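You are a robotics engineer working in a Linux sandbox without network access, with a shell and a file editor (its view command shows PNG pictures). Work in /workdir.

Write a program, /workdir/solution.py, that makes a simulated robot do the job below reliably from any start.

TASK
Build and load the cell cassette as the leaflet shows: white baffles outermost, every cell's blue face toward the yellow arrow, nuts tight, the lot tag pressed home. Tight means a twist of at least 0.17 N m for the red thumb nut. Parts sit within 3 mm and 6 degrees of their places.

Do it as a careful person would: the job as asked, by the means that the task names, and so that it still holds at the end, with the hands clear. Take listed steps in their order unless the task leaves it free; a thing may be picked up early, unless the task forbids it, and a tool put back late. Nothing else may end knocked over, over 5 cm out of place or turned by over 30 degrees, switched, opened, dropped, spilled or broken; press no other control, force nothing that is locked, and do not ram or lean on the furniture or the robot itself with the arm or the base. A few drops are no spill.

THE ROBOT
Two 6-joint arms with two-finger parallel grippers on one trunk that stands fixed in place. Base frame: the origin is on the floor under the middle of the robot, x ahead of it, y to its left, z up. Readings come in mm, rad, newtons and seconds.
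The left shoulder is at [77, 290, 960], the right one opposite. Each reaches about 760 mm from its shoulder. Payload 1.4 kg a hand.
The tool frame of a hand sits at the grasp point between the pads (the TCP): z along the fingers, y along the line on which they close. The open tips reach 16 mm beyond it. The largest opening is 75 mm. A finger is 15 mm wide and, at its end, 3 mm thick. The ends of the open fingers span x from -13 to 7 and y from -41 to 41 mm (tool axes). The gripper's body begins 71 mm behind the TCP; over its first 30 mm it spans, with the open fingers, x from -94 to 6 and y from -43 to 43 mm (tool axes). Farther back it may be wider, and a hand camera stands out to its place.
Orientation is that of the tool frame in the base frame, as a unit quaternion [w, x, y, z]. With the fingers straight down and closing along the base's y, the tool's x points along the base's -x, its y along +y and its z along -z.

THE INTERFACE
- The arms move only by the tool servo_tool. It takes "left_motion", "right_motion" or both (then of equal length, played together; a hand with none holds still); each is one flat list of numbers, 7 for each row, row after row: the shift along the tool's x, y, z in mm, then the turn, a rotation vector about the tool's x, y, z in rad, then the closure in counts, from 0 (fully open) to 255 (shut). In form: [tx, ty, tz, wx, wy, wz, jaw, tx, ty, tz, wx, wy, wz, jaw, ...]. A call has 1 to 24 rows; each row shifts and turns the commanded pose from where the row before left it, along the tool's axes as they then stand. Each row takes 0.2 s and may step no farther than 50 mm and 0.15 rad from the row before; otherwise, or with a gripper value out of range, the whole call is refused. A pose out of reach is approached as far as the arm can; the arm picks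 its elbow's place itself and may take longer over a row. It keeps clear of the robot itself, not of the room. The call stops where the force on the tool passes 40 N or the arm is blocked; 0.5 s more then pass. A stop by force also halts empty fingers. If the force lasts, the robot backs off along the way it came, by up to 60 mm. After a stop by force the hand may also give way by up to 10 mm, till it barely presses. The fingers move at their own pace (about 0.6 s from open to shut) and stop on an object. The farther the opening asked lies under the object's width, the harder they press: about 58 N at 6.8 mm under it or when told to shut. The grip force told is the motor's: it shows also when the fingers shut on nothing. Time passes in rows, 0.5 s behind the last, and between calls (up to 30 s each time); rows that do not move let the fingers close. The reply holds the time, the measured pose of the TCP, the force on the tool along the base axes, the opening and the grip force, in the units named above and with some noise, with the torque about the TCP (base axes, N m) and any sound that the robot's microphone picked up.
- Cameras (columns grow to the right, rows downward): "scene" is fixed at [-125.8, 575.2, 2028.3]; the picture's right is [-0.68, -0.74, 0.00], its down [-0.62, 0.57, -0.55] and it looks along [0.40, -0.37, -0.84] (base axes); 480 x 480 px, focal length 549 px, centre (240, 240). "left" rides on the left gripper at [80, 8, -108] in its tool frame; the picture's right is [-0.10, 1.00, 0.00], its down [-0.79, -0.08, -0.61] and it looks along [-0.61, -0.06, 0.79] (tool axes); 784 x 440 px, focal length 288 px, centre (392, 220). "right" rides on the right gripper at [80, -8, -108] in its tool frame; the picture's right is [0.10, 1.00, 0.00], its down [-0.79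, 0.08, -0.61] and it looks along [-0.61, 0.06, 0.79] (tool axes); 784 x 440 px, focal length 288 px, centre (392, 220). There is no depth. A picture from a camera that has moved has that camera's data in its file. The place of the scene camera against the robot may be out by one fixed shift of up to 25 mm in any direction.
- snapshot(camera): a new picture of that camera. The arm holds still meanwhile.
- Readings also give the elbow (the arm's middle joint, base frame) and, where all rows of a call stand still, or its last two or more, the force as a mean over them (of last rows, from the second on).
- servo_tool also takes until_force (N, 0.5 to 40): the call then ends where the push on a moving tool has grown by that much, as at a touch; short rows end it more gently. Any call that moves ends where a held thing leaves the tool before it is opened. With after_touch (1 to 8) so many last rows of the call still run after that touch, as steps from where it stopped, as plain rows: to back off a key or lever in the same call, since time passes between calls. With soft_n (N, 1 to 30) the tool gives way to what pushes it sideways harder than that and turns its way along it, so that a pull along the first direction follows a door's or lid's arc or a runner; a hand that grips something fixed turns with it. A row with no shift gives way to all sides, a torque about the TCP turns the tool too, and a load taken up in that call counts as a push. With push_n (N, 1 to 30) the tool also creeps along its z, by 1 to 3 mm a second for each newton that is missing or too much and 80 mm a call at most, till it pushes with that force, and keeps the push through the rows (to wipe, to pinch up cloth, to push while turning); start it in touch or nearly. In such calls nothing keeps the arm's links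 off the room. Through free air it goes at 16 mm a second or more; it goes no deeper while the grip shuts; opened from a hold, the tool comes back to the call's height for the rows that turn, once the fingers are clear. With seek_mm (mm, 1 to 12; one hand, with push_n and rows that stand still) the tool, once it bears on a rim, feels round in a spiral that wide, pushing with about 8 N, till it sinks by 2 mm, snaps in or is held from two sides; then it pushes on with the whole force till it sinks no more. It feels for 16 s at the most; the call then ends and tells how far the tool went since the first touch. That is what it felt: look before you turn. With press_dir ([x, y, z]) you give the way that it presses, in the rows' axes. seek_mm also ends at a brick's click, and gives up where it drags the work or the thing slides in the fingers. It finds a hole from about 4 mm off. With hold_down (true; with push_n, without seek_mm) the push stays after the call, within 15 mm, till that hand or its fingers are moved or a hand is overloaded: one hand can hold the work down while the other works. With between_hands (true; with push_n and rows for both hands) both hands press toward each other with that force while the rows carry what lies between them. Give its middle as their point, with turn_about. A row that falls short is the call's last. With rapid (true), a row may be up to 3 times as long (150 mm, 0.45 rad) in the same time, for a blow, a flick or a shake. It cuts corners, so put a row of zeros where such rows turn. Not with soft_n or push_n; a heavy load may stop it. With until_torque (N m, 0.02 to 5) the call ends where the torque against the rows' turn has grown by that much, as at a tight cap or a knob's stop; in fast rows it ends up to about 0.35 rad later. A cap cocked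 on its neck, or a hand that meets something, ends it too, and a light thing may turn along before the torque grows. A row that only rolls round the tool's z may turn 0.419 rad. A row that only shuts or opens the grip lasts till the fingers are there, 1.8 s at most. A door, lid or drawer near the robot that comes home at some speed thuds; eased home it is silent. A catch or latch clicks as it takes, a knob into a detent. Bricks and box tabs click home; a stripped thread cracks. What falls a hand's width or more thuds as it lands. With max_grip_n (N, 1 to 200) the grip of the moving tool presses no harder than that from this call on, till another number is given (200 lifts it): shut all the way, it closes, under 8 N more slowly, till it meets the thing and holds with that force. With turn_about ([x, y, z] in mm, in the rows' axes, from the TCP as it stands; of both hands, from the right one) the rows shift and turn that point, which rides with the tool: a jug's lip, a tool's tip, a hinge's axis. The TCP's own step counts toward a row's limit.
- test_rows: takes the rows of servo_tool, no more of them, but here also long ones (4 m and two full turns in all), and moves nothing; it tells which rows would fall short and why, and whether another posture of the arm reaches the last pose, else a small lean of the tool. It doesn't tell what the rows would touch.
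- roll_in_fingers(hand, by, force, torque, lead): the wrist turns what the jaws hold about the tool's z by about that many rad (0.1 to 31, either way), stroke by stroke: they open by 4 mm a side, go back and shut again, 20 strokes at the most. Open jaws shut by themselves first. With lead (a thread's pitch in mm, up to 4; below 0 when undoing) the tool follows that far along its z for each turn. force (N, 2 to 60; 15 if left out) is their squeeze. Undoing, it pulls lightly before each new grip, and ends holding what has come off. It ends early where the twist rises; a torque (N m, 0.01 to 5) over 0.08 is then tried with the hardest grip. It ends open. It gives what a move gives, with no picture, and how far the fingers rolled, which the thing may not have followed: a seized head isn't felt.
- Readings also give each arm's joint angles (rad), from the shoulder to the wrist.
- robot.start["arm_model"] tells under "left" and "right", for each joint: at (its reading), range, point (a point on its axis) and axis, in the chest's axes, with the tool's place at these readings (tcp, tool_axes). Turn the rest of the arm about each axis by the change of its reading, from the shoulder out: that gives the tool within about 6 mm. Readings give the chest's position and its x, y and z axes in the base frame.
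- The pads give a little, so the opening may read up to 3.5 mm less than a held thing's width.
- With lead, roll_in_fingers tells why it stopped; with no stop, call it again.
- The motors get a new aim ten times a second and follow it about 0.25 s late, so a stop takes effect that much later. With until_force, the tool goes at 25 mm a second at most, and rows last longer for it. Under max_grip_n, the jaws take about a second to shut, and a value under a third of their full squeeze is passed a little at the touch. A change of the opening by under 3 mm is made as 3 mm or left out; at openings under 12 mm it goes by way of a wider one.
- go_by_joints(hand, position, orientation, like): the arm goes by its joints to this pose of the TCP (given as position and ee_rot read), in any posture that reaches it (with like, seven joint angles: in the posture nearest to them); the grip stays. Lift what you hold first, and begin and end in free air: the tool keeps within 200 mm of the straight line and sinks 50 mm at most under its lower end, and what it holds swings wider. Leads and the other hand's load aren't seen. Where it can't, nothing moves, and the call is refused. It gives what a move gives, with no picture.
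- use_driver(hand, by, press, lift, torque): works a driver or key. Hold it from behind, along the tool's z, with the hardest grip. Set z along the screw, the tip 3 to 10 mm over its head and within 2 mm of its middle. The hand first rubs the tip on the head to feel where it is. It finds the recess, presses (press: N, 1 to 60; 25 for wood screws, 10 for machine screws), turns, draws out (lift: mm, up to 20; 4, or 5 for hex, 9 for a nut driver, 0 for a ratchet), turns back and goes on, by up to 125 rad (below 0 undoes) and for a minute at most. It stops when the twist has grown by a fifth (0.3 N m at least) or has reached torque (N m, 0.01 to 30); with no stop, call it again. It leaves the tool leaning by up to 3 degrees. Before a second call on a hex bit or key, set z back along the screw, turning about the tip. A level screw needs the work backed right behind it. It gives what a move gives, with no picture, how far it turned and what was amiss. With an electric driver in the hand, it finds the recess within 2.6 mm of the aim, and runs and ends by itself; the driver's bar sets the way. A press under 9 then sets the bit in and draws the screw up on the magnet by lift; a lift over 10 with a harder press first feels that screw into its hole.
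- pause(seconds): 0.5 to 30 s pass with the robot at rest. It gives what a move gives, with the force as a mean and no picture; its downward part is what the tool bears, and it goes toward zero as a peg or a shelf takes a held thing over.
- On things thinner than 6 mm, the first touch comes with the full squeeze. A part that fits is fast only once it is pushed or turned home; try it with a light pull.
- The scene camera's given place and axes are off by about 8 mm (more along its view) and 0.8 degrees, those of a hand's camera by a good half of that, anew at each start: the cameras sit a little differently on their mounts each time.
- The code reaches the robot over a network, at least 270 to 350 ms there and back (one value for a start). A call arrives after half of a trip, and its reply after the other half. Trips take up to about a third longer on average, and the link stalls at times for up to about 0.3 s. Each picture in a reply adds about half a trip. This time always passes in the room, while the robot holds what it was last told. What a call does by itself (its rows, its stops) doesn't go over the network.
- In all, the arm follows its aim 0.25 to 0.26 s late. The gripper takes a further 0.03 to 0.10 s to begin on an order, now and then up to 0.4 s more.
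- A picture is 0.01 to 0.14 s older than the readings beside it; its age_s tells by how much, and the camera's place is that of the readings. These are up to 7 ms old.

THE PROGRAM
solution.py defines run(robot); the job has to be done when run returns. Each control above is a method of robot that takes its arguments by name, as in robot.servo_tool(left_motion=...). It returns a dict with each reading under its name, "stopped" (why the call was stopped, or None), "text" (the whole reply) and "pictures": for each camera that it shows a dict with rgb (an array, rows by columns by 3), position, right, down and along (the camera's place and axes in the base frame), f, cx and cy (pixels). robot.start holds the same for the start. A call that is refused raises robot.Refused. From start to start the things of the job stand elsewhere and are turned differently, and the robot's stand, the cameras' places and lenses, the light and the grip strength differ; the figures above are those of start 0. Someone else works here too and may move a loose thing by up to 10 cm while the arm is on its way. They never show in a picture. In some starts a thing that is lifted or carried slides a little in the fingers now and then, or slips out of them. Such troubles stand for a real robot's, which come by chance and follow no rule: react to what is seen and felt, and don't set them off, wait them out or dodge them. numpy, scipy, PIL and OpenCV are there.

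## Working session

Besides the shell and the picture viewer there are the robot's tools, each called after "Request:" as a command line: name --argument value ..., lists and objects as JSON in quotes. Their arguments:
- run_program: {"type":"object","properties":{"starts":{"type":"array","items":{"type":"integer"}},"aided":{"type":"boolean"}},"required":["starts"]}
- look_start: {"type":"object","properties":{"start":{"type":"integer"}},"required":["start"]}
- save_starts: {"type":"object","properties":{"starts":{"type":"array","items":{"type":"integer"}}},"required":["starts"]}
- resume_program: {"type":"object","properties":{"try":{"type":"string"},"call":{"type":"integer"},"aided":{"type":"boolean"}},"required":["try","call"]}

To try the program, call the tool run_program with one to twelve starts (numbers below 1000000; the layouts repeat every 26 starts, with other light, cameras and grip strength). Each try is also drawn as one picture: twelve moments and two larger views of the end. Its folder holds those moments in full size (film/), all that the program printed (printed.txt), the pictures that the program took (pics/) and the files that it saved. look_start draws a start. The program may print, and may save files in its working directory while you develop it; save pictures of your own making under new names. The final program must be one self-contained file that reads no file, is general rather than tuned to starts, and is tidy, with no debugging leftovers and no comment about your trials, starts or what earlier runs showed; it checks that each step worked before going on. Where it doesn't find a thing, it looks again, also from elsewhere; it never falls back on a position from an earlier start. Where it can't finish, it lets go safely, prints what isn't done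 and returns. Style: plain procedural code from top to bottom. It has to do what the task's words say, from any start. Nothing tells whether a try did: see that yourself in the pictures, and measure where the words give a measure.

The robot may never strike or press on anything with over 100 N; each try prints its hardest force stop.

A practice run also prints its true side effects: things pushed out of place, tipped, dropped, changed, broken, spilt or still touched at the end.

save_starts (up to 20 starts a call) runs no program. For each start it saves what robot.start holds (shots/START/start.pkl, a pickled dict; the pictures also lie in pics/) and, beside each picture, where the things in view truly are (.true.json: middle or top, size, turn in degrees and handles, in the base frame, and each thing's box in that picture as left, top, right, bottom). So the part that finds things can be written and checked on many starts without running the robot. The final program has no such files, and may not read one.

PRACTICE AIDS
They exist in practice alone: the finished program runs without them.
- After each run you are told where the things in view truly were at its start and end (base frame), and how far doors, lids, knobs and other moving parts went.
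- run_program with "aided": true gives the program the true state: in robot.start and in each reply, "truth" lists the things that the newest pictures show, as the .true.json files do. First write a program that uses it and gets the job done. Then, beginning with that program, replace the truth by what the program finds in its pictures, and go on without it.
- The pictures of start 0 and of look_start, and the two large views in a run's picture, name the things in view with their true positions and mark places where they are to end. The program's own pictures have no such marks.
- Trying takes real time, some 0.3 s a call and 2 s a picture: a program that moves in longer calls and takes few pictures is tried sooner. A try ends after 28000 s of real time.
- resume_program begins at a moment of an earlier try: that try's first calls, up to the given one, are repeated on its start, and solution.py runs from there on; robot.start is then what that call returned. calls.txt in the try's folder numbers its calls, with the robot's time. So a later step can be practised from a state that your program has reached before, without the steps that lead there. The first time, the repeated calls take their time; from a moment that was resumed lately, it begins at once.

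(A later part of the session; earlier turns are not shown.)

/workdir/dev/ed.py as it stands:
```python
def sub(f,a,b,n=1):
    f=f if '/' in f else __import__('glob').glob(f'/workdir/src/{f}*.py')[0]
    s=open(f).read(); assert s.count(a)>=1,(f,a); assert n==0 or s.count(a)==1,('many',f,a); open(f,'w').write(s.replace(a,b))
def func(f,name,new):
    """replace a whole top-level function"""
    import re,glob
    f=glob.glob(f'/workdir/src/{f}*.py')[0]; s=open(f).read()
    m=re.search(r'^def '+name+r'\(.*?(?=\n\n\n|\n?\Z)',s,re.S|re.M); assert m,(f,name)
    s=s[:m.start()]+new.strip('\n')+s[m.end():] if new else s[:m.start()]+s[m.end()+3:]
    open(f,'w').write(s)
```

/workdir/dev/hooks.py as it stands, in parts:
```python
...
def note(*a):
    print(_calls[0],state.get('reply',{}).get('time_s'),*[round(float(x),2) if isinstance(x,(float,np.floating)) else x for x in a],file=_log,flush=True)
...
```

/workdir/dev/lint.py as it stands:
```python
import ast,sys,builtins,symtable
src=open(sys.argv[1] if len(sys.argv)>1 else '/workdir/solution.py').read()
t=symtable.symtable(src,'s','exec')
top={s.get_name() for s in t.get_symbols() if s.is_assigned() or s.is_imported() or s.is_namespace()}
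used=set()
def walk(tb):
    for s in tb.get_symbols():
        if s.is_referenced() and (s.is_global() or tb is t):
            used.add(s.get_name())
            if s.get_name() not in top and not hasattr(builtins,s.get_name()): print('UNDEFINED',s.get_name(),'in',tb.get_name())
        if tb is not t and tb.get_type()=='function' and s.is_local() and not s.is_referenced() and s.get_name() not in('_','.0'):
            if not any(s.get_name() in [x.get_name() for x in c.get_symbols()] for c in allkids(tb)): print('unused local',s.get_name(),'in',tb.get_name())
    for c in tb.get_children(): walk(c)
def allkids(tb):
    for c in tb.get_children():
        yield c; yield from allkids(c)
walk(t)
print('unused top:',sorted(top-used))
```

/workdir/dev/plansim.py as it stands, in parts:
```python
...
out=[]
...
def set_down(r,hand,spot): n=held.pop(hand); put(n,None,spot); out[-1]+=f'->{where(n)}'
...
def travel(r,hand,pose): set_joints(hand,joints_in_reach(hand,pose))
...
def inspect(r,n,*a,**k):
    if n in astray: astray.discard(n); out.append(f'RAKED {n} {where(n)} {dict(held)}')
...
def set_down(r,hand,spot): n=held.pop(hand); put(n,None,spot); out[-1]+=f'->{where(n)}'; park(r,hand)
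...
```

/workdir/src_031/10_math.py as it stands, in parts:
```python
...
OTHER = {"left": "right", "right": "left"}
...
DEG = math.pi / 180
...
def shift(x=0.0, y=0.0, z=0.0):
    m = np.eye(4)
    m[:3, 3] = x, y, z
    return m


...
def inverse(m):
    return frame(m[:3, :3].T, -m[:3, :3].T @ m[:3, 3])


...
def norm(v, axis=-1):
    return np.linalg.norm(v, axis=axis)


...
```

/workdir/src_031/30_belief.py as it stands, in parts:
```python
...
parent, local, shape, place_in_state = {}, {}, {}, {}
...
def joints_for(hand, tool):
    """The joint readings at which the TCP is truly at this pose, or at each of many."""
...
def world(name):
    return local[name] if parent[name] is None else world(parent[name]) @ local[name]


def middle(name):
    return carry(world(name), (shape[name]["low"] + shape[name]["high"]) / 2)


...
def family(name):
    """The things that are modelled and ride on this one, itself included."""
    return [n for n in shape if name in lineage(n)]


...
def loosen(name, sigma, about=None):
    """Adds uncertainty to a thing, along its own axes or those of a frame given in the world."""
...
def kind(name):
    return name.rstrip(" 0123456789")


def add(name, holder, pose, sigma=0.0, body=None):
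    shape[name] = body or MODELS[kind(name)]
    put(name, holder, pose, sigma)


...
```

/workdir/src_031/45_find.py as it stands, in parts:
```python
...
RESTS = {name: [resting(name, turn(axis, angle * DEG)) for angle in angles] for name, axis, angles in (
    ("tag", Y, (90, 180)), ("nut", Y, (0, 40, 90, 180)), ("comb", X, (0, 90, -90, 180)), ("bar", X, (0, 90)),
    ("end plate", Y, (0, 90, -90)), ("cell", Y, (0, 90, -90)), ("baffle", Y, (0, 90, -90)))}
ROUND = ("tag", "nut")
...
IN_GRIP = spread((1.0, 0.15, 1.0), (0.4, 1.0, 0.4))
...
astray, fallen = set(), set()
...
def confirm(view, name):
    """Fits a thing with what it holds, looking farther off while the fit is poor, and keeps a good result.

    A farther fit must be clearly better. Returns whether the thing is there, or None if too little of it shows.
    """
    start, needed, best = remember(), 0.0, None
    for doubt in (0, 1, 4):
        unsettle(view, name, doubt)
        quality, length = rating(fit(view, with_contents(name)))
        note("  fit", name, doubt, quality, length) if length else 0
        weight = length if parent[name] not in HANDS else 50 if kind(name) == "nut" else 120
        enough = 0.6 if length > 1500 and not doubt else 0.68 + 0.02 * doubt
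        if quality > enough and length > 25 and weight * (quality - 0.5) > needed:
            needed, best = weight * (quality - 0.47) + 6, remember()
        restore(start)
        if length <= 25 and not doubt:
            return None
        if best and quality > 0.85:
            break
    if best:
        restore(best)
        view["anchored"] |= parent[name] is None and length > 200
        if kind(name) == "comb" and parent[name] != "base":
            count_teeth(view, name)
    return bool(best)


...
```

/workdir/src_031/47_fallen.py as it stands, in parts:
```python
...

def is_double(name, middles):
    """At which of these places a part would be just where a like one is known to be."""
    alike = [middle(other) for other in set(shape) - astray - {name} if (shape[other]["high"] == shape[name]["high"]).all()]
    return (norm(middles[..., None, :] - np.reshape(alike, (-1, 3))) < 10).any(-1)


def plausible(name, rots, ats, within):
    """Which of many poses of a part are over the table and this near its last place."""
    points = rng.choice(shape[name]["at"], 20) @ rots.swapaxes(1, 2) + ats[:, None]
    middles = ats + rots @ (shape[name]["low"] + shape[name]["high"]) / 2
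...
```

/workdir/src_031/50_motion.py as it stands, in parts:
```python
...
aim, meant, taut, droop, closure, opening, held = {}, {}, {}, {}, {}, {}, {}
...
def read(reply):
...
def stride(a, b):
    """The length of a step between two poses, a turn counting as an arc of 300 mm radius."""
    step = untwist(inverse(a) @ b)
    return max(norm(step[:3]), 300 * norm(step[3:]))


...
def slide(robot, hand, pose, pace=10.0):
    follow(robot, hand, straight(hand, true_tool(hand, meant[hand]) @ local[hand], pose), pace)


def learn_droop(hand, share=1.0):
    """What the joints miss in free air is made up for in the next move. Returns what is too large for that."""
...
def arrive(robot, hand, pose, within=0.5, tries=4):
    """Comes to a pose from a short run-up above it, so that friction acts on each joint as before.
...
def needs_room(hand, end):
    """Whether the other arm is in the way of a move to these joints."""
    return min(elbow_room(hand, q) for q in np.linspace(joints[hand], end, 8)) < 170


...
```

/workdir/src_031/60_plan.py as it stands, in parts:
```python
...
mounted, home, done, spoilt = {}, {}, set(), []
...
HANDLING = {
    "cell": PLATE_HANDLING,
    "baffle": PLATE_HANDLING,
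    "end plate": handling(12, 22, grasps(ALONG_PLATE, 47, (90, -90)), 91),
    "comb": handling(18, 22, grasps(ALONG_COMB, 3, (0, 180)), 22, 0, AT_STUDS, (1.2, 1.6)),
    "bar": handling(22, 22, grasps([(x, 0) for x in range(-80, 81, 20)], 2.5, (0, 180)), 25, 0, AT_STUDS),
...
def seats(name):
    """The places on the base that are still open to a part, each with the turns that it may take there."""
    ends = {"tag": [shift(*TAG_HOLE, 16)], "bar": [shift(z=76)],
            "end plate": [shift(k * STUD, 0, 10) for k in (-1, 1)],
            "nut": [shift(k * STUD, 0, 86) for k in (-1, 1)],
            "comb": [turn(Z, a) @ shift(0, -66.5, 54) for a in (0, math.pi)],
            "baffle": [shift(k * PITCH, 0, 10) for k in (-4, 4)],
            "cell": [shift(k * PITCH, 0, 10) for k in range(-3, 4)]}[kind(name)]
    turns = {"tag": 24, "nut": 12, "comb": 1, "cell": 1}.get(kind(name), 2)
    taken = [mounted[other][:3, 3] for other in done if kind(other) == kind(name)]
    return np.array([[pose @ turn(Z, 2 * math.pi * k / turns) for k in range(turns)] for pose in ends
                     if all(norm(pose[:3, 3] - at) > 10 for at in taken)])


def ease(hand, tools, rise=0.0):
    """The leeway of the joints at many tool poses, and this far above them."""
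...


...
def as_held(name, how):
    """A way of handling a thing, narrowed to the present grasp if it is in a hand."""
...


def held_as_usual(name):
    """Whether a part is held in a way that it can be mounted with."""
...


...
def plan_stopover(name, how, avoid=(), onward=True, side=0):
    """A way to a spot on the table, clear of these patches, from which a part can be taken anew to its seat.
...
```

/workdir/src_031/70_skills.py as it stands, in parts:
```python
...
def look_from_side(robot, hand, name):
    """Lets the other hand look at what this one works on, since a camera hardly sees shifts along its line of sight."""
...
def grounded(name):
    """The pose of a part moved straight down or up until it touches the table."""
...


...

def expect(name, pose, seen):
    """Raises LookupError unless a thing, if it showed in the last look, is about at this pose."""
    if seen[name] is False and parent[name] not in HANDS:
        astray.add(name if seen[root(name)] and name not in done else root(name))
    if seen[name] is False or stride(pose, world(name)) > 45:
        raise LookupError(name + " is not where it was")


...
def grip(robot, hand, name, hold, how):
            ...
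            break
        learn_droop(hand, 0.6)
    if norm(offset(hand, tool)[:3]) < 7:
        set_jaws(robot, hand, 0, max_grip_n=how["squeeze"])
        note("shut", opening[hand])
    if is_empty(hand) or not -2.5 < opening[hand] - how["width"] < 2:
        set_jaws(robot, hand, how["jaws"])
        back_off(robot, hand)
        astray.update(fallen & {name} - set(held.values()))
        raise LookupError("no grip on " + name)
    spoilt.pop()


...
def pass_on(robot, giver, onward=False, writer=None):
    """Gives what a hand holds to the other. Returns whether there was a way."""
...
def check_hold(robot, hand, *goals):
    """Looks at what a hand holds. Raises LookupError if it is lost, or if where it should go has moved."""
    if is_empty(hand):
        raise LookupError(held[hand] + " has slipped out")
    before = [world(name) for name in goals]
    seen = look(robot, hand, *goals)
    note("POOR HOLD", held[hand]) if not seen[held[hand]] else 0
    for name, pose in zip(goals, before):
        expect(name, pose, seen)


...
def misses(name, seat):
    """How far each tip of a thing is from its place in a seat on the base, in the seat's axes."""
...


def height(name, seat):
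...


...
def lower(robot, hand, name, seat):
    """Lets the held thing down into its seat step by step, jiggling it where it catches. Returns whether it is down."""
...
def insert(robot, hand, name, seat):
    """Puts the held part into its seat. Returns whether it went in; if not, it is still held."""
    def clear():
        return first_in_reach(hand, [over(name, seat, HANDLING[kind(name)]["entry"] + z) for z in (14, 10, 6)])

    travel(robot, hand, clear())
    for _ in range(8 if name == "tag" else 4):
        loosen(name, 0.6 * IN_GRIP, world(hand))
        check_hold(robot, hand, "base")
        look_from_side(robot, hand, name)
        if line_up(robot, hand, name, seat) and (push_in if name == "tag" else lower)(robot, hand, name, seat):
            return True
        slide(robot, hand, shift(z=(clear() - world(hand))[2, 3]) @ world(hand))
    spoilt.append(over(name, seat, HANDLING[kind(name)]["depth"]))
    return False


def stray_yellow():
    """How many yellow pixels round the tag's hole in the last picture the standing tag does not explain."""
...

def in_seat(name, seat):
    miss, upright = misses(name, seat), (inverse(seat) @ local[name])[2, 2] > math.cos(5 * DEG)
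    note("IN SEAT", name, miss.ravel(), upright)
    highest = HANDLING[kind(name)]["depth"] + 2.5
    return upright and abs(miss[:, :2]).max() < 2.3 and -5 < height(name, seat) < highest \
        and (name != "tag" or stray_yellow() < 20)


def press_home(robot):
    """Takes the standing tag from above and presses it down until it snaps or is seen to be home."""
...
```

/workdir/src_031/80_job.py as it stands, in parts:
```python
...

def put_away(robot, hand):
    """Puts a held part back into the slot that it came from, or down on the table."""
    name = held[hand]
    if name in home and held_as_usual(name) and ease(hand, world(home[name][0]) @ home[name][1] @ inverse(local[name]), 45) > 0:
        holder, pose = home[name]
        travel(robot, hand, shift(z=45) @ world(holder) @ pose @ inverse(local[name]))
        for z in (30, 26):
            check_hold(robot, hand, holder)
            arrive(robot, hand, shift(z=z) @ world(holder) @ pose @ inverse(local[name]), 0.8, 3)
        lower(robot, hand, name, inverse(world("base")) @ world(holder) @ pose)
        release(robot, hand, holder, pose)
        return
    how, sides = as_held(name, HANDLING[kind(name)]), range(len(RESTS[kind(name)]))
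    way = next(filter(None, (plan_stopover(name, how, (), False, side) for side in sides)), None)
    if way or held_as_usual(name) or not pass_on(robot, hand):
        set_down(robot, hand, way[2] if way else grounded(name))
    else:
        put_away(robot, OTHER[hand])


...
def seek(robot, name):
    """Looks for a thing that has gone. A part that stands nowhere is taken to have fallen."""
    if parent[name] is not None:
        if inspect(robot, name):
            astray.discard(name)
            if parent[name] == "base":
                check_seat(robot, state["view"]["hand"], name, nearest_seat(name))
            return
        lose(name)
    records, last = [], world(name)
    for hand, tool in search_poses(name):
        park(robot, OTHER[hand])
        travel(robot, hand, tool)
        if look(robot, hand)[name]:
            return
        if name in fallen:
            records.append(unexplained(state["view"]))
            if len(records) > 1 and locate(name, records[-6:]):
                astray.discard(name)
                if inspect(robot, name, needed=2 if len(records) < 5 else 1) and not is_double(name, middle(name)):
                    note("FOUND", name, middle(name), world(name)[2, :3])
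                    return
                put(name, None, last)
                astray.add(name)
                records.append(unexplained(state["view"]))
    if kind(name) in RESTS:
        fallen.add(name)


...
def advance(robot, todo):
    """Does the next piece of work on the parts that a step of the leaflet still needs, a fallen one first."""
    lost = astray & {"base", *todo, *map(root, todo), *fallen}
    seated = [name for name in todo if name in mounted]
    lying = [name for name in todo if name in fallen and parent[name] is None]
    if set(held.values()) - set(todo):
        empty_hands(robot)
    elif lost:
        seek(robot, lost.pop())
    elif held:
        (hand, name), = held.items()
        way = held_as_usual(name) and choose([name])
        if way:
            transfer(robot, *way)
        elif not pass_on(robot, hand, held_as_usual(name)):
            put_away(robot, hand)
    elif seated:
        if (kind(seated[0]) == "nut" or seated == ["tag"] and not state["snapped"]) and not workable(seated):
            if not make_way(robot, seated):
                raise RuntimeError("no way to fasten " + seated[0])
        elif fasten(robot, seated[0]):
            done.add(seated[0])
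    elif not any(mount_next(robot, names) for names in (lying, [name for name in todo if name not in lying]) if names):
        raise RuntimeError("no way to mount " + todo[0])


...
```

```bash
cd /workdir && for d in runs/031_start*; do echo $d $(grep "POOR HOLD" $d/log.txt | awk '{print $1":"$5 $6}' | tr '\n' ' ' | cut -c1-400); done; sed -n 150,280p src/40_vision.py
```

```text
runs/031_start26
runs/031_start28
runs/031_start30 59:tag 65:tag 68:tag 71:tag 78:tag 397:baffle2
runs/031_start32
runs/031_start33
runs/031_start35
runs/031_start36
runs/031_start38 223:comb1 228:comb1 234:comb1 237:comb1 241:comb1 247:comb1 253:comb1 255:comb1 260:comb1 264:comb1 268:comb1 274:comb1 280:comb1 282:comb1 286:comb1 288:comb1 292:comb1 296:comb1 302:comb1 308:comb1 310:comb1 314:comb1 317:comb1 321:comb1 325:comb1 331:comb1 337:comb1 341:comb1 445:baffle1 523:baffle2 812:cell4 815:cell4
runs/031_start40 264:endplate 295:comb2
runs/031_start41
runs/031_start42
runs/031_start47
            uv = project(view, where).round().astype(int)
            usable = in_picture(view, uv, 0)
            u, v = uv[..., 0] * usable, uv[..., 1] * usable
            if ignored is not None:
                usable &= ~ignored[v, u]
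            scores.append(np.where(usable, 1 / (1 + (view["maps"][layer, v, u] / blur) ** 2), 0.3).mean(1))
    return np.mean(scores, 0)


def thinned(sample, count):
    edge = rng.permutation(len(sample["at"]))[:count]
    probe = rng.permutation(len(sample["paint"]))[:count // 2]
    return {key: values[edge if key in ("at", "along") else probe] for key, values in sample.items()}


def gathered(pose, samples):
    """The samples of several things in one frame."""
    parts = []
    for name, s in samples.items():
        m = inverse(pose) @ world(name)
        parts.append((carry(m, s["at"]), s["along"] @ m[:3, :3].T, carry(m, s["probes"]), s["paint"]))
    return dict(zip(("at", "along", "probes", "paint"), map(np.concatenate, zip(*parts))))


def search(view, sample, seen, cov):
    """The twist within the uncertainty cov that lays the samples best onto the picture."""
    values, vectors = np.linalg.eigh(cov)
    root = vectors * np.sqrt(values.clip(0))
    sample = thinned(sample, 240)
    start = project(view, carry(seen, sample["at"]))
    reach = math.sqrt(sum(np.median(norm(project(view, carry(seen @ twist(c), sample["at"])) - start)) ** 2
                          for c in root.T))
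    count = int(min(1200, 100 + 50 * reach))
    best, size = np.zeros((1, 6)), 1.2
    while size * reach > 0.7:
        draws = np.r_[best, best[rng.integers(len(best), size=count)] + size * rng.normal(size=(count, 6))]
        steps = draws @ root.T
        score = closeness(view, sample, seen[:3, :3] @ Rotation.from_rotvec(steps[:, 3:]).as_matrix(),
                          carry(seen, steps[:, :3]), max(1.5, 0.3 * size * reach)) - 0.003 * (draws ** 2).sum(1)
        best = draws[np.argsort(-score)[:count // 16]]
        size *= 0.65
    return root @ best[0]


def edge_offsets(view, uv, t, reach):
    """Looks across each projected edge for the nearest good step in the picture: offset, strength and contrast.

    Blur moves a step toward its darker side by about a pixel times the contrast; that is taken off.
    """
    n = np.c_[-t[:, 1], t[:, 0]]
    s = np.arange(-2 * reach - 1.5, 2 * reach + 1.6, 0.5)
    strip = 0
    for aside in (-1.2, 0, 1.2):
        at = ((uv + aside * t)[:, None] + s[:, None] * n[:, None]).astype(np.float32)
        strip = strip + cv2.remap(view["image"], at, None, cv2.INTER_LINEAR, borderMode=cv2.BORDER_REPLICATE) / 3
    rise = norm(strip[:, 4:] - strip[:, :-4])
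    strength = rise[:, 1:-1] / (strip[:, 3:-3].mean(2) + view["floor"]) / view["faint"]
    peak = (rise[:, 1:-1] > rise[:, :-2]) & (rise[:, 1:-1] >= rise[:, 2:]) & (strength > 0.8)
    merit = peak * np.sqrt(strength) * np.exp(-0.5 * (s[3:-3] / reach) ** 2)
    i, j = np.arange(len(uv)), merit.argmax(1)
    a, b, c = rise[i, j], rise[i, j + 1], rise[i, j + 2]
    before, after = strip[i, j].mean(1), strip[i, j + 6].mean(1)
    contrast = (before - after) / (before + after + 10)
    return s[j + 3] + 0.25 * (a - c) / np.minimum(a - 2 * b + c, -1e-6) - contrast, strength[i, j] * peak[i, j], contrast


def evidence(view, sample, seen, reach):
    """What the edges say about a thing's pose: information matrix, pull, and how well they agree.

    The edges of the worst of the three directions count for half of that, so that a shift along a
    long thing shows. Blur lets a thing look a little larger or smaller, so its size tells its
    distance only roughly.
    """
    points, along = carry(seen, sample["at"]), sample["along"] @ seen[:3, :3].T
    uv, t = project(view, points), tangents(points, along)
    length = norm(project(view, points + along) - uv)
    offset, strength, contrast = edge_offsets(view, uv, t, reach)
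    n = np.c_[-t[:, 1], t[:, 0]]
    pull = np.c_[n, -(n * points[:, :2]).sum(1) / points[:, 2]] * view["f"] / points[:, 2:] @ seen[:3, :3]
    jac = np.c_[pull, np.cross(sample["at"], pull)]
    weight = np.minimum(length / 12, 1) * np.minimum(strength / 3, 1) / (1 + (offset / (0.6 * reach)) ** 2) ** 2 / 0.3
    met, axis = length * ((strength > 0) & (abs(offset) < 1.1)), abs(sample["along"]).argmax(1)
    agree = (met.sum() / length.sum() + ((np.bincount(axis, met) + 13) / (np.bincount(axis, length) + 15)).min()) / 2
    swell = (n * (uv - uv.mean(0))).sum(1) / (norm(uv - uv.mean(0)).mean() + 1)
    jac = np.c_[jac, 0.25 * swell, 0.4 * contrast]
    info, pull = jac.T @ (jac * weight[:, None]), jac.T @ (weight * offset)
    gain = info[:6, 6:] @ np.linalg.inv(info[6:, 6:] + np.eye(2))
    return info[:6, :6] - gain @ info[6:, :6], pull[:6] - gain @ pull[6:], agree, length.sum()


def fit(view, names):
    """Fits things that move together, the first leading, and updates the state.

    Returns for each: the share of its edges that are met, that of its colours, and its edges' length.
    """
    hand = view["hand"]
    eye = hand + " eye"
    result = {name: (0.0, 0.0, 0.0) for name in names}
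    sample = gathered(world(names[0]), {name: visible(view, name) for name in names})
    if len(sample["at"]) < 8:
        return result
    cov = state["cov"]
    a = sensitivity(names[0], eye, arm_jacobians())
    doubt = a @ cov @ a.T + np.diag(spread(0.05, 0.01) ** 2)
    moved = cov @ a.T @ np.linalg.solve(doubt, search(view, sample, inverse(world(eye)) @ world(names[0]), doubt))
    nudge(moved)
    for i, reach in enumerate((3.0, 2.2, 1.6, 1.2, 1.2)):
        if i in (0, 3):
            samples = {name: s for name in names for s in [visible(view, name)] if len(s["at"]) > 3}
            arms = arm_jacobians()
            slopes = {name: sensitivity(name, eye, arms) for name in samples}
        info, pull = np.zeros_like(cov), np.zeros(len(cov))
        for name, s in samples.items():
            seen = inverse(world(eye)) @ world(name)
            h, g, agree, length = evidence(view, s, seen, reach)
            info += slopes[name].T @ h @ slopes[name]
            pull += slopes[name].T @ g
            uv = project(view, carry(seen, s["probes"])).round().astype(int)
            k = in_picture(view, uv, 0)
            shaded = np.where(s["paint"][k] == COLOURS.index("white"), COLOURS.index("grey"), s["paint"][k])
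            coloured = (view["maps"][8 + shaded, uv[k, 1], uv[k, 0]] < 1.2).mean() if k.sum() > 3 else agree
            result[name] = (agree, coloured, length)
        used = np.flatnonzero(info.any(0))
        info = info[np.ix_(used, used)]
        gain = cov[:, used] @ np.linalg.inv(np.eye(len(used)) + info @ cov[np.ix_(used, used)])
        step = gain @ (pull[used] + info @ moved[used]) - moved
        nudge(step)
        moved += step
    cov = cov - gain @ info @ cov[used]
    state["cov"] = (cov + cov.T) / 2
    return result
```

```bash
cd /workdir && cat dev/mkdrop.py; cat dev/hooks.py; cat build.py
```

```text
"""mkdrop.py starts... -> exp/drop.py : practice-only test of the recovery, by letting go of parts on purpose in these starts"""
import pickle,sys
P=[list(pickle.load(open(f'/workdir/shots/{k}/start.pkl','rb'))['left_position']) for k in sys.argv[1:]]
open('/workdir/exp/drop.py','w').write(f'_P={[[float(x) for x in p] for p in P]}\n'+'''
_wake=wake; _travel=travel; _adv=advance; _fasten=fasten; _insert=insert
_inj={'on':False,'arm':False,'had':set(),'t':{}}; _dr=np.random.default_rng()
def wake(robot):
    global CAP
    _wake(robot)
    if min(norm(np.array(p)-robot.start['left_position']) for p in _P)<1.5:
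        _inj['on']=True; CAP=3000; del STEPS[4][4:]; note('INJECTING')
def insert(robot,hand,name,seat):
    key=name if name in PLATES else kind(name)
    if _inj['on'] and key not in _inj['had']: _inj['had'].add(key); _inj['arm']=True
    return _insert(robot,hand,name,seat)
def travel(robot,hand,pose):
    if _inj['arm'] and hand in held:
        _inj['arm']=False; end=joints_in_reach(hand,pose)
        if needs_room(hand,end): park(robot,OTHER[hand])
        way=densified(np.array([meant[hand],*route(hand,end)]))
        follow(robot,hand,way[:max(2,int(len(way)*_dr.uniform(.05,.7)))]); note('DROPPING',held[hand],middle(held[hand]))
        _inj['t'][held[hand]]=state['reply']['time_s']
        set_jaws(robot,hand,opening[hand]+8); set_jaws(robot,hand,0); rest(robot,hand); raise LookupError('let go')
    _travel(robot,hand,pose)
def fasten(robot,name): return (_inj['on'] and kind(name)=='nut') or _fasten(robot,name)
def advance(robot,todo):
    n=([n for n in todo if n in fallen] or todo)[0]
    try:
        if _inj['on'] and state['reply']['time_s']-_inj['t'].get(n,1e9)>420 and not held and n not in mounted: raise RuntimeError('slow')
        _adv(robot,todo)
    except RuntimeError as e:
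        if not _inj['on']: raise
        note('SKIP',n,e); mounted[n]=shift(999); done.add(n); fallen.discard(n); astray.discard(n)
''')


# DEV
import pickle, time, os
_t0=time.time(); _last=[0]; CAP=3500; STEPCAP=700
_log=open('log.txt','w'); _n=[0]; _calls=[0]
np.set_printoptions(precision=2,suppress=True,linewidth=200)
def note(*a):
    print(_calls[0],state.get('reply',{}).get('time_s'),*[round(float(x),2) if isinstance(x,(float,np.floating)) else x for x in a],file=_log,flush=True)
_EXTRA=('mounted','astray','done','home','fallen')
_DICTS=('parent','local','place_in_state','arm_error','joints','seen_from','table_colour','listed_mount','listed_shift','aim','meant','taut','droop','closure','opening','held')
def _dump():
    g=globals(); d={k:dict(g[k]) for k in _DICTS}; d['shape']=list(shape)
    d['state']={k:(v if k!='reply' else {a:b for a,b in v.items() if a not in('pictures','arm_model')}) for k,v in state.items() if k not in('view','truth')}
    for k in _EXTRA: d[k]=g[k]
    return d
def _load(d):
    g=globals()
    if 'left body' not in shape:
        listed_mount.update(d['listed_mount'])
        for h in HANDS: add_hand(h)
    keep={n:(parent[n],local[n]) for n in shape if n not in d['parent'] and kind(n) not in MODELS}
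    for k in _DICTS: g[k].clear(); g[k].update(d.get(k,{h:np.zeros(3) for h in HANDS}))
    for n in list(shape):
        if n not in d['shape'] and n not in keep: del shape[n]
    for n in d['shape']:
        if n not in shape: shape[n]=MODELS[kind(n)]
    state.clear(); state['snapped']=False; state['leaflet']=place_leaflet(np.float64(d.get('leaflet',[])).reshape(-1,2)); state.update(d['state']); spoilt.clear()
    for n in keep: put(n,*keep[n])
    for k in g.get('_EXTRA',()):
        g[k].clear(); (g[k].extend if isinstance(g[k],list) else g[k].update)(d.get(k,()))
def checkpoint(label):
    note('CHECKPOINT',label,'wall',int(time.time()-_t0),'cpu',int(time.process_time())); _last[0]=state['reply']['time_s']; pickle.dump(_dump(),open(f'cp_{_calls[0]:04d}_{label.replace(" ","")}.pkl','wb'))
_mv=make_view
def make_view(hand,pic,width):
    import gzip
    d=_dump(); d['pic']={k:v for k,v in pic.items() if k!='rgb'}; d['args']=(hand,width)
    if _calls[0] not in _n:
        with gzip.open(f'st_{_calls[0]:04d}_{hand}.gz','wb',1) as f: pickle.dump(d,f)
    _n.append(_calls[0])
    v=_mv(hand,pic,width); v['rgb']=pic['rgb']; v['call']=_calls[0]; return v
_TN={'cell':'solar','baffle':'baffle','end plate':'end plate','comb':'comb','bar':'bar','nut':'nut','tag':'tag'}
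def _truth():
    T=state.get('truth') or []
    if isinstance(T,dict): T=T.get('things') or sum([v if isinstance(v,list) else [] for v in T.values()],[])
    b=[t for t in T if t['name']=='cassette base']
    if b: state['tb']=b[0]
    if 'tb' not in state or 'base' not in shape: return
    b=state['tb']; B=on_table(*b['centre'][:2],b['yaw']*DEG)@shift(13)
    for n in shape:
        if kind(n) in _TN and (parent[n] in HANDS or parent[n]=='base' and n not in done):
            me=carry(inverse(world('base')),middle(n)); c=[(carry(inverse(B),t['centre']),t) for t in T if _TN[kind(n)] in t['name']]
            if c:
                p,t=min(c,key=lambda c:norm(c[0]-me))
                if norm(p[:2])<200 and norm(p-me)<40: note('   TRUE',n,p.round(1),'err',(me-p).round(1),'tilt',t.get('tilt'))
def trace(view,label=''):
    try: _truth()
    except Exception as e: note('truth?',repr(e))
    im=cv2.resize(view['rgb'],None,fx=2,fy=2,interpolation=cv2.INTER_CUBIC); im=(255*(im/max(1,np.percentile(view['rgb'],99.5))).clip(0,1)**.7).astype(np.uint8)
    for i,n in enumerate(n for n in shape if n.split()[0] not in HANDS):
        uv=project(view,carry(inverse(world(view['hand']+' eye'))@world(n),visible(view,n)['at']))
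        for u,v in uv: cv2.circle(im,(int(((u+.5)*2-.5)*16),int(((v+.5)*2-.5)*16)),14,[(255,0,0),(0,255,0),(255,0,255)][i%3],-1,cv2.LINE_AA,4)
    im=im[::-1,::-1,::-1].copy(); cv2.putText(im,f"{view['call']} {view['hand']} {label}",(8,30),0,1,(0,255,255),2)
    cv2.imwrite(f"ov_{view['call']:04d}.jpg",im,[cv2.IMWRITE_JPEG_QUALITY,85])
class _R:
    def __init__(s,r): s.r=r; s.start=r.start; s.Refused=r.Refused
    def __getattr__(s,k):
        def f(**kw):
            o=getattr(s.r,k)(**kw); _calls[0]+=1
            if o.get('time_s',0)>min(CAP,_last[0]+STEPCAP): raise SystemError('dev cap')
            if o.get('truth'): state['truth']=o['truth']
            extra=[l for l in o['text'].split('\n') if 'reach' in l or l and not l.startswith(('left','right','chest','time_s','truth','stops so far'))]
            if extra and k!='snapshot': note('TEXT',k,' | '.join(extra)[:400])
            return o
        return f
"""build.py [exp.py] [state file to embed for resume_program]"""
import glob,sys,gzip,base64,pickle
src=''.join(open(f).read() for f in sorted(glob.glob('src/*.py')))
src+=open('dev/hooks.py').read()
for a in sys.argv[1:]:
    if a.endswith('.py'): src+='\n'+open(a).read()
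    else:
        raw=(gzip.open if a.endswith('.gz') else open)(a,'rb').read(); n=int(a.split('/')[-1].split('_')[1])
        src+=f'\nimport base64,zlib\n_load(pickle.loads(zlib.decompress(base64.b64decode({base64.b64encode(__import__("zlib").compress(raw))!r})))); _calls[0]={n}\n'
        src+='wake=survey=lambda robot: None\n'
src+='''
_run=run
def run(robot):
    import traceback
    try: _run(_R(robot))
    except Exception: print(traceback.format_exc()[-60:]); note(traceback.format_exc())
'''
compile(src,'solution.py','exec'); open('solution.py','w').write(src)
```

```bash
cd /workdir && cat > /tmp/e1.py <<'EOF'
exec(open('/workdir/dev/ed.py').read())
func('70','in_seat','''
def in_seat(name, seat):
    """Whether a part is seen in its seat. Those that can only catch far above it need not be measured closely."""
    miss, upright = misses(name, seat), (inverse(seat) @ local[name])[2, 2] > math.cos(5 * DEG)
    note("IN SEAT", name, miss.ravel(), upright)
    allowed = 2.4 if kind(name) in ("comb", *ROUND) else 4.4
    return upright and abs(miss[:, :2]).max() < allowed and (name != "tag" or stray_yellow() < 20) \\
        and -5 < height(name, seat) < HANDLING[kind(name)]["depth"] + allowed
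''')
sub('80','''    lying = [name for name in todo if name in fallen and parent[name] is None]
''','''    lying = [name for name in todo if parent[name] == "base" or name in fallen and parent[name] is None]
''')
sub('80','a step of the leaflet still needs, a fallen one first."""','a step of the leaflet still needs, a stray one first."""')
sub('60','''    taken = [mounted[other][:3, 3] for other in done if kind(other) == kind(name)]
''','''    taken = [local[other][:2, 3] for other in family("base") if kind(other) == kind(name) and other != name]
''')
sub('60','norm(pose[:3, 3] - at) > 10 for at in taken','norm(pose[:2, 3] - at) > 10 for at in taken')
func('47','is_double','''
def is_double(name, middles):
    """At which of these places the middle of a part would be inside a like one."""
    half, double = np.maximum((shape[name]["high"] - shape[name]["low"]) / 2, 10), np.zeros(middles.shape[:-1], bool)
    for other in set(shape) - astray - {name}:
        if (shape[other]["high"] == shape[name]["high"]).all():
            double |= (abs((middles - middle(other)) @ world(other)[:3, :3]) < half).all(-1)
    return double
''')
sub('45','''        if quality > enough and length > 25 and weight * (quality - 0.5) > needed:
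''','''        if quality > enough and length > 25 and weight * (quality - 0.5) > needed and not is_double(name, middle(name)):
''')
sub('80','''                if inspect(robot, name, needed=2 if len(records) < 5 else 1) and not is_double(name, middle(name)):
''','''                if inspect(robot, name, needed=2 if len(records) < 5 else 1):
''')
sub('70','''        astray.update(fallen & {name} - set(held.values()))
''','''        if kind(name) in RESTS and parent[name] is None:
            astray.add(name)
''')
sub('60','''        if all(stride(tool, other) > 200 for other in used) \\
''','''        if all(stride(tool, other) > 200 for other in used) \\
                and not (OTHER[hand] in held and needs_room(hand, joints_for(hand, tool))) \\
''')
func('80','put_away','''
def put_back(robot, hand, name):
    """Puts a held part back into the slot that it came from. Returns whether that is in reach."""
    holder, pose = home[name]

    def above(z):
        return shift(z=z) @ world(holder) @ pose @ inverse(local[name])

    if ease(hand, above(0), 44) <= 0:
        return False
    heights = [z for z in (72, 58, 44, 26) if ease(hand, above(z)) > 0]
    travel(robot, hand, above(heights[0]))
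    for z in heights:
        check_hold(robot, hand, holder)
        arrive(robot, hand, above(z), 0.8, 3)
    lower(robot, hand, name, inverse(world("base")) @ world(holder) @ pose)
    release(robot, hand, holder, pose)
    return True


def put_away(robot, hand):
    """Frees a hand: what it holds goes back to its slot, or down on the table."""
    name = held[hand]
    if name in home and held_as_usual(name) and put_back(robot, hand, name):
        return
    how, sides = as_held(name, HANDLING[kind(name)]), range(len(RESTS[kind(name)]))
    way = next(filter(None, (plan_stopover(name, how, (), False, side) for side in sides)), None)
    if way or held_as_usual(name) or not pass_on(robot, hand):
        set_down(robot, hand, way[2] if way else grounded(name))
    else:
        put_away(robot, OTHER[hand])
''')
sub('70','''    """Looks at what a hand holds. Raises LookupError if it is lost, or if where it should go has moved."""
''','''    """Looks at what a hand holds and returns whether it is made out.

    Raises LookupError if it is lost, or if where it should go has moved.
    """
''')
sub('70','''        expect(name, pose, seen)


def release''','''        expect(name, pose, seen)
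    return seen[held[hand]]


def release''')
sub('70','''    travel(robot, hand, clear())
    for _ in range(8 if name == "tag" else 4):
        loosen(name, 0.6 * IN_GRIP, world(hand))
        check_hold(robot, hand, "base")
        look_from_side(robot, hand, name)
''','''    travel(robot, hand, clear())
    for tries in range(8 if name == "tag" else 4):
        loosen(name, 0.6 * IN_GRIP, world(hand))
        if check_hold(robot, hand, "base") is False and tries and name != "tag":
            break
        look_from_side(robot, hand, name)
''')
sub('70','''        slide(robot, hand, shift(z=(clear() - world(hand))[2, 3]) @ world(hand))
    spoilt''','''        slide(robot, hand, shift(z=(clear() - world(hand))[2, 3]) @ world(hand))
        learn_droop(hand)
    spoilt''')
EOF
python /tmp/e1.py && python build.py && python dev/lint.py | grep -v "unused local"; cat ps.sh; cat dev/plansim.py | head -80
```

```text
unused top: ['_', '_load', 'axis', 'os']
#!/bin/bash
# ps.sh layouts... : plansim on two cores
export OMP_NUM_THREADS=1 OPENBLAS_NUM_THREADS=1
for s in "$@"; do ls -d runs/*_start$s | while read d; do ls $d/cp_*survey.pkl >/dev/null 2>&1 && basename $d; done | tail -1; done | xargs -P2 -n1 timeout 400 python dev/plansim.py 2>&1 | sed -E 's/ \([-0-9, ]+\)->\([-0-9, ]+\)( \||$)/,/g; s/ by (base|rack|end plate [12]) (left|right)//g; s/aside //g; s/DRAG //g; s/\([-0-9, ]+\)->/>/g' | cut -c1-${W:-420}
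"""plansim.py run ... : runs the job logic with ideal skills from a survey checkpoint"""
exec(open('/workdir/dev/st.py').read())
out=[]
def wake(r): pass
def survey(r): pass
def examine(r,n): pass
def park(r,h): pass
def recover(r): pass
def pick(r,hand,name,hold,how): put(name,hand,inverse(hold)); held[hand]=name; out.append(f'aside {name} {where0[name]}' )
def set_down(r,hand,spot): n=held.pop(hand); put(n,None,spot); out[-1]+=f'->{where(n)}'
def transfer(r,name,hand,hold,seat): put(name,'base',seat); mounted[name]=seat
def fasten(r,n): return True
def drag(robot,way,blockers,handle,hand,hold):
    name=root(handle)
    for other in blockers:
        if not stop_over(robot, other, list(footprint(name, way, 14)), False): out.append('NOPLACE '+other); raise LookupError("no place for " + other)
    a=where(name); put(name,None,way[-1]); out.append(f'DRAG {name} {a}->{where(name)} by {handle} {hand} [{len(done)}]')
def travel(r,hand,pose): set_joints(hand,joints_in_reach(hand,pose))
def park(r,hand): travel(r,hand,mirrored(hand,330,460,970,0,5))
def take(r,hand,name,hold,how): put(name,hand,inverse(hold)); held[hand]=name; out.append('H'+hand[0])
def set_jaws(*a,**k): pass
back_off=check_hold=slide=arrive=expect=set_jaws
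def look(*a,**k): return {}
def inspect(r,n,*a,**k):
    if n in astray: astray.discard(n); out.append(f'RAKED {n} {where(n)} {dict(held)}')
def pick(r,hand,name,hold,how):
    travel(r,hand,ABOVE@world(name)@hold); put(name,hand,inverse(hold)); held[hand]=name; out.append(f'aside {name} {where0.get(name)}')
def set_down(r,hand,spot): n=held.pop(hand); put(n,None,spot); out[-1]+=f'->{where(n)}'; park(r,hand)
def transfer(r,name,hand,hold,seat): put(name,'base',seat); mounted[name]=seat; held.pop(hand,None); park(r,hand)
if __name__=='__main__':
  VERB=int(os.environ.get('V',0))
  for r in sys.argv[1:]:
    cp(r,'survey'); c=np.concatenate([footprint(n,world(n)) for n in THINGS]); state['table']=c.min(0)-(0,80),c.max(0)+(0,80); out.clear(); t=time.time(); where0={n:where(n) for n in THINGS}
    try: work(None); res='OK'
    except RuntimeError as e: res='FAIL '+str(e)
    print(r,res,round(time.time()-t),'s:',' | '.join(out),flush=True)
```

```bash
cd /workdir && timeout 500 ./ps.sh 14 16 21 3; sed -i "s/key=name if name in PLATES else kind(name)/key=name if name in PLATES[:3]+['baffle 1'] else kind(name)/; s/'had':set()/'had':{'comb','bar','cell','baffle'}/; s/CAP=3000; del STEPS\[4\]\[4:\]/CAP=3300; del STEPS[4][3:]/" dev/mkdrop.py && python dev/mkdrop.py 1 20 23 25 && python build.py exp/drop.py && grep -n "had" exp/drop.py
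```

```text
027_start16 OK 32 s: comb 1, bar, base >(498, 19, 104) [0] | tag, comb 2,
030_start14 OK 69 s: bar (409, -70, -92) | Hl | RAKED tag (644, 148, -17) {'left': 'bar'} | Hr->(495, -524, 1) | bar (409, -70, -92) | Hl | Hr | RAKED tag (583, 92, -17) {'right': 'bar'} | Hl->(384, -95, 92) | tag, comb 2, nut 1, bar, base >(514, -4, 104) [2] | comb 2, rack >(525, -371, 23) [6]
030_start21 OK 44 s: tag, nut 1, comb 2, nut 1, rack >(467, -206, 2) [5] | rack >(531, -251, 16) [14]
030_start3 OK 34 s: tag, comb 2, nut 2, rack >(508, -194, -16) [5]
4:_inj={'on':False,'arm':False,'had':{'comb','bar','cell','baffle'},'t':{}}; _dr=np.random.default_rng()
12:    if _inj['on'] and key not in _inj['had']: _inj['had'].add(key); _inj['arm']=True
```

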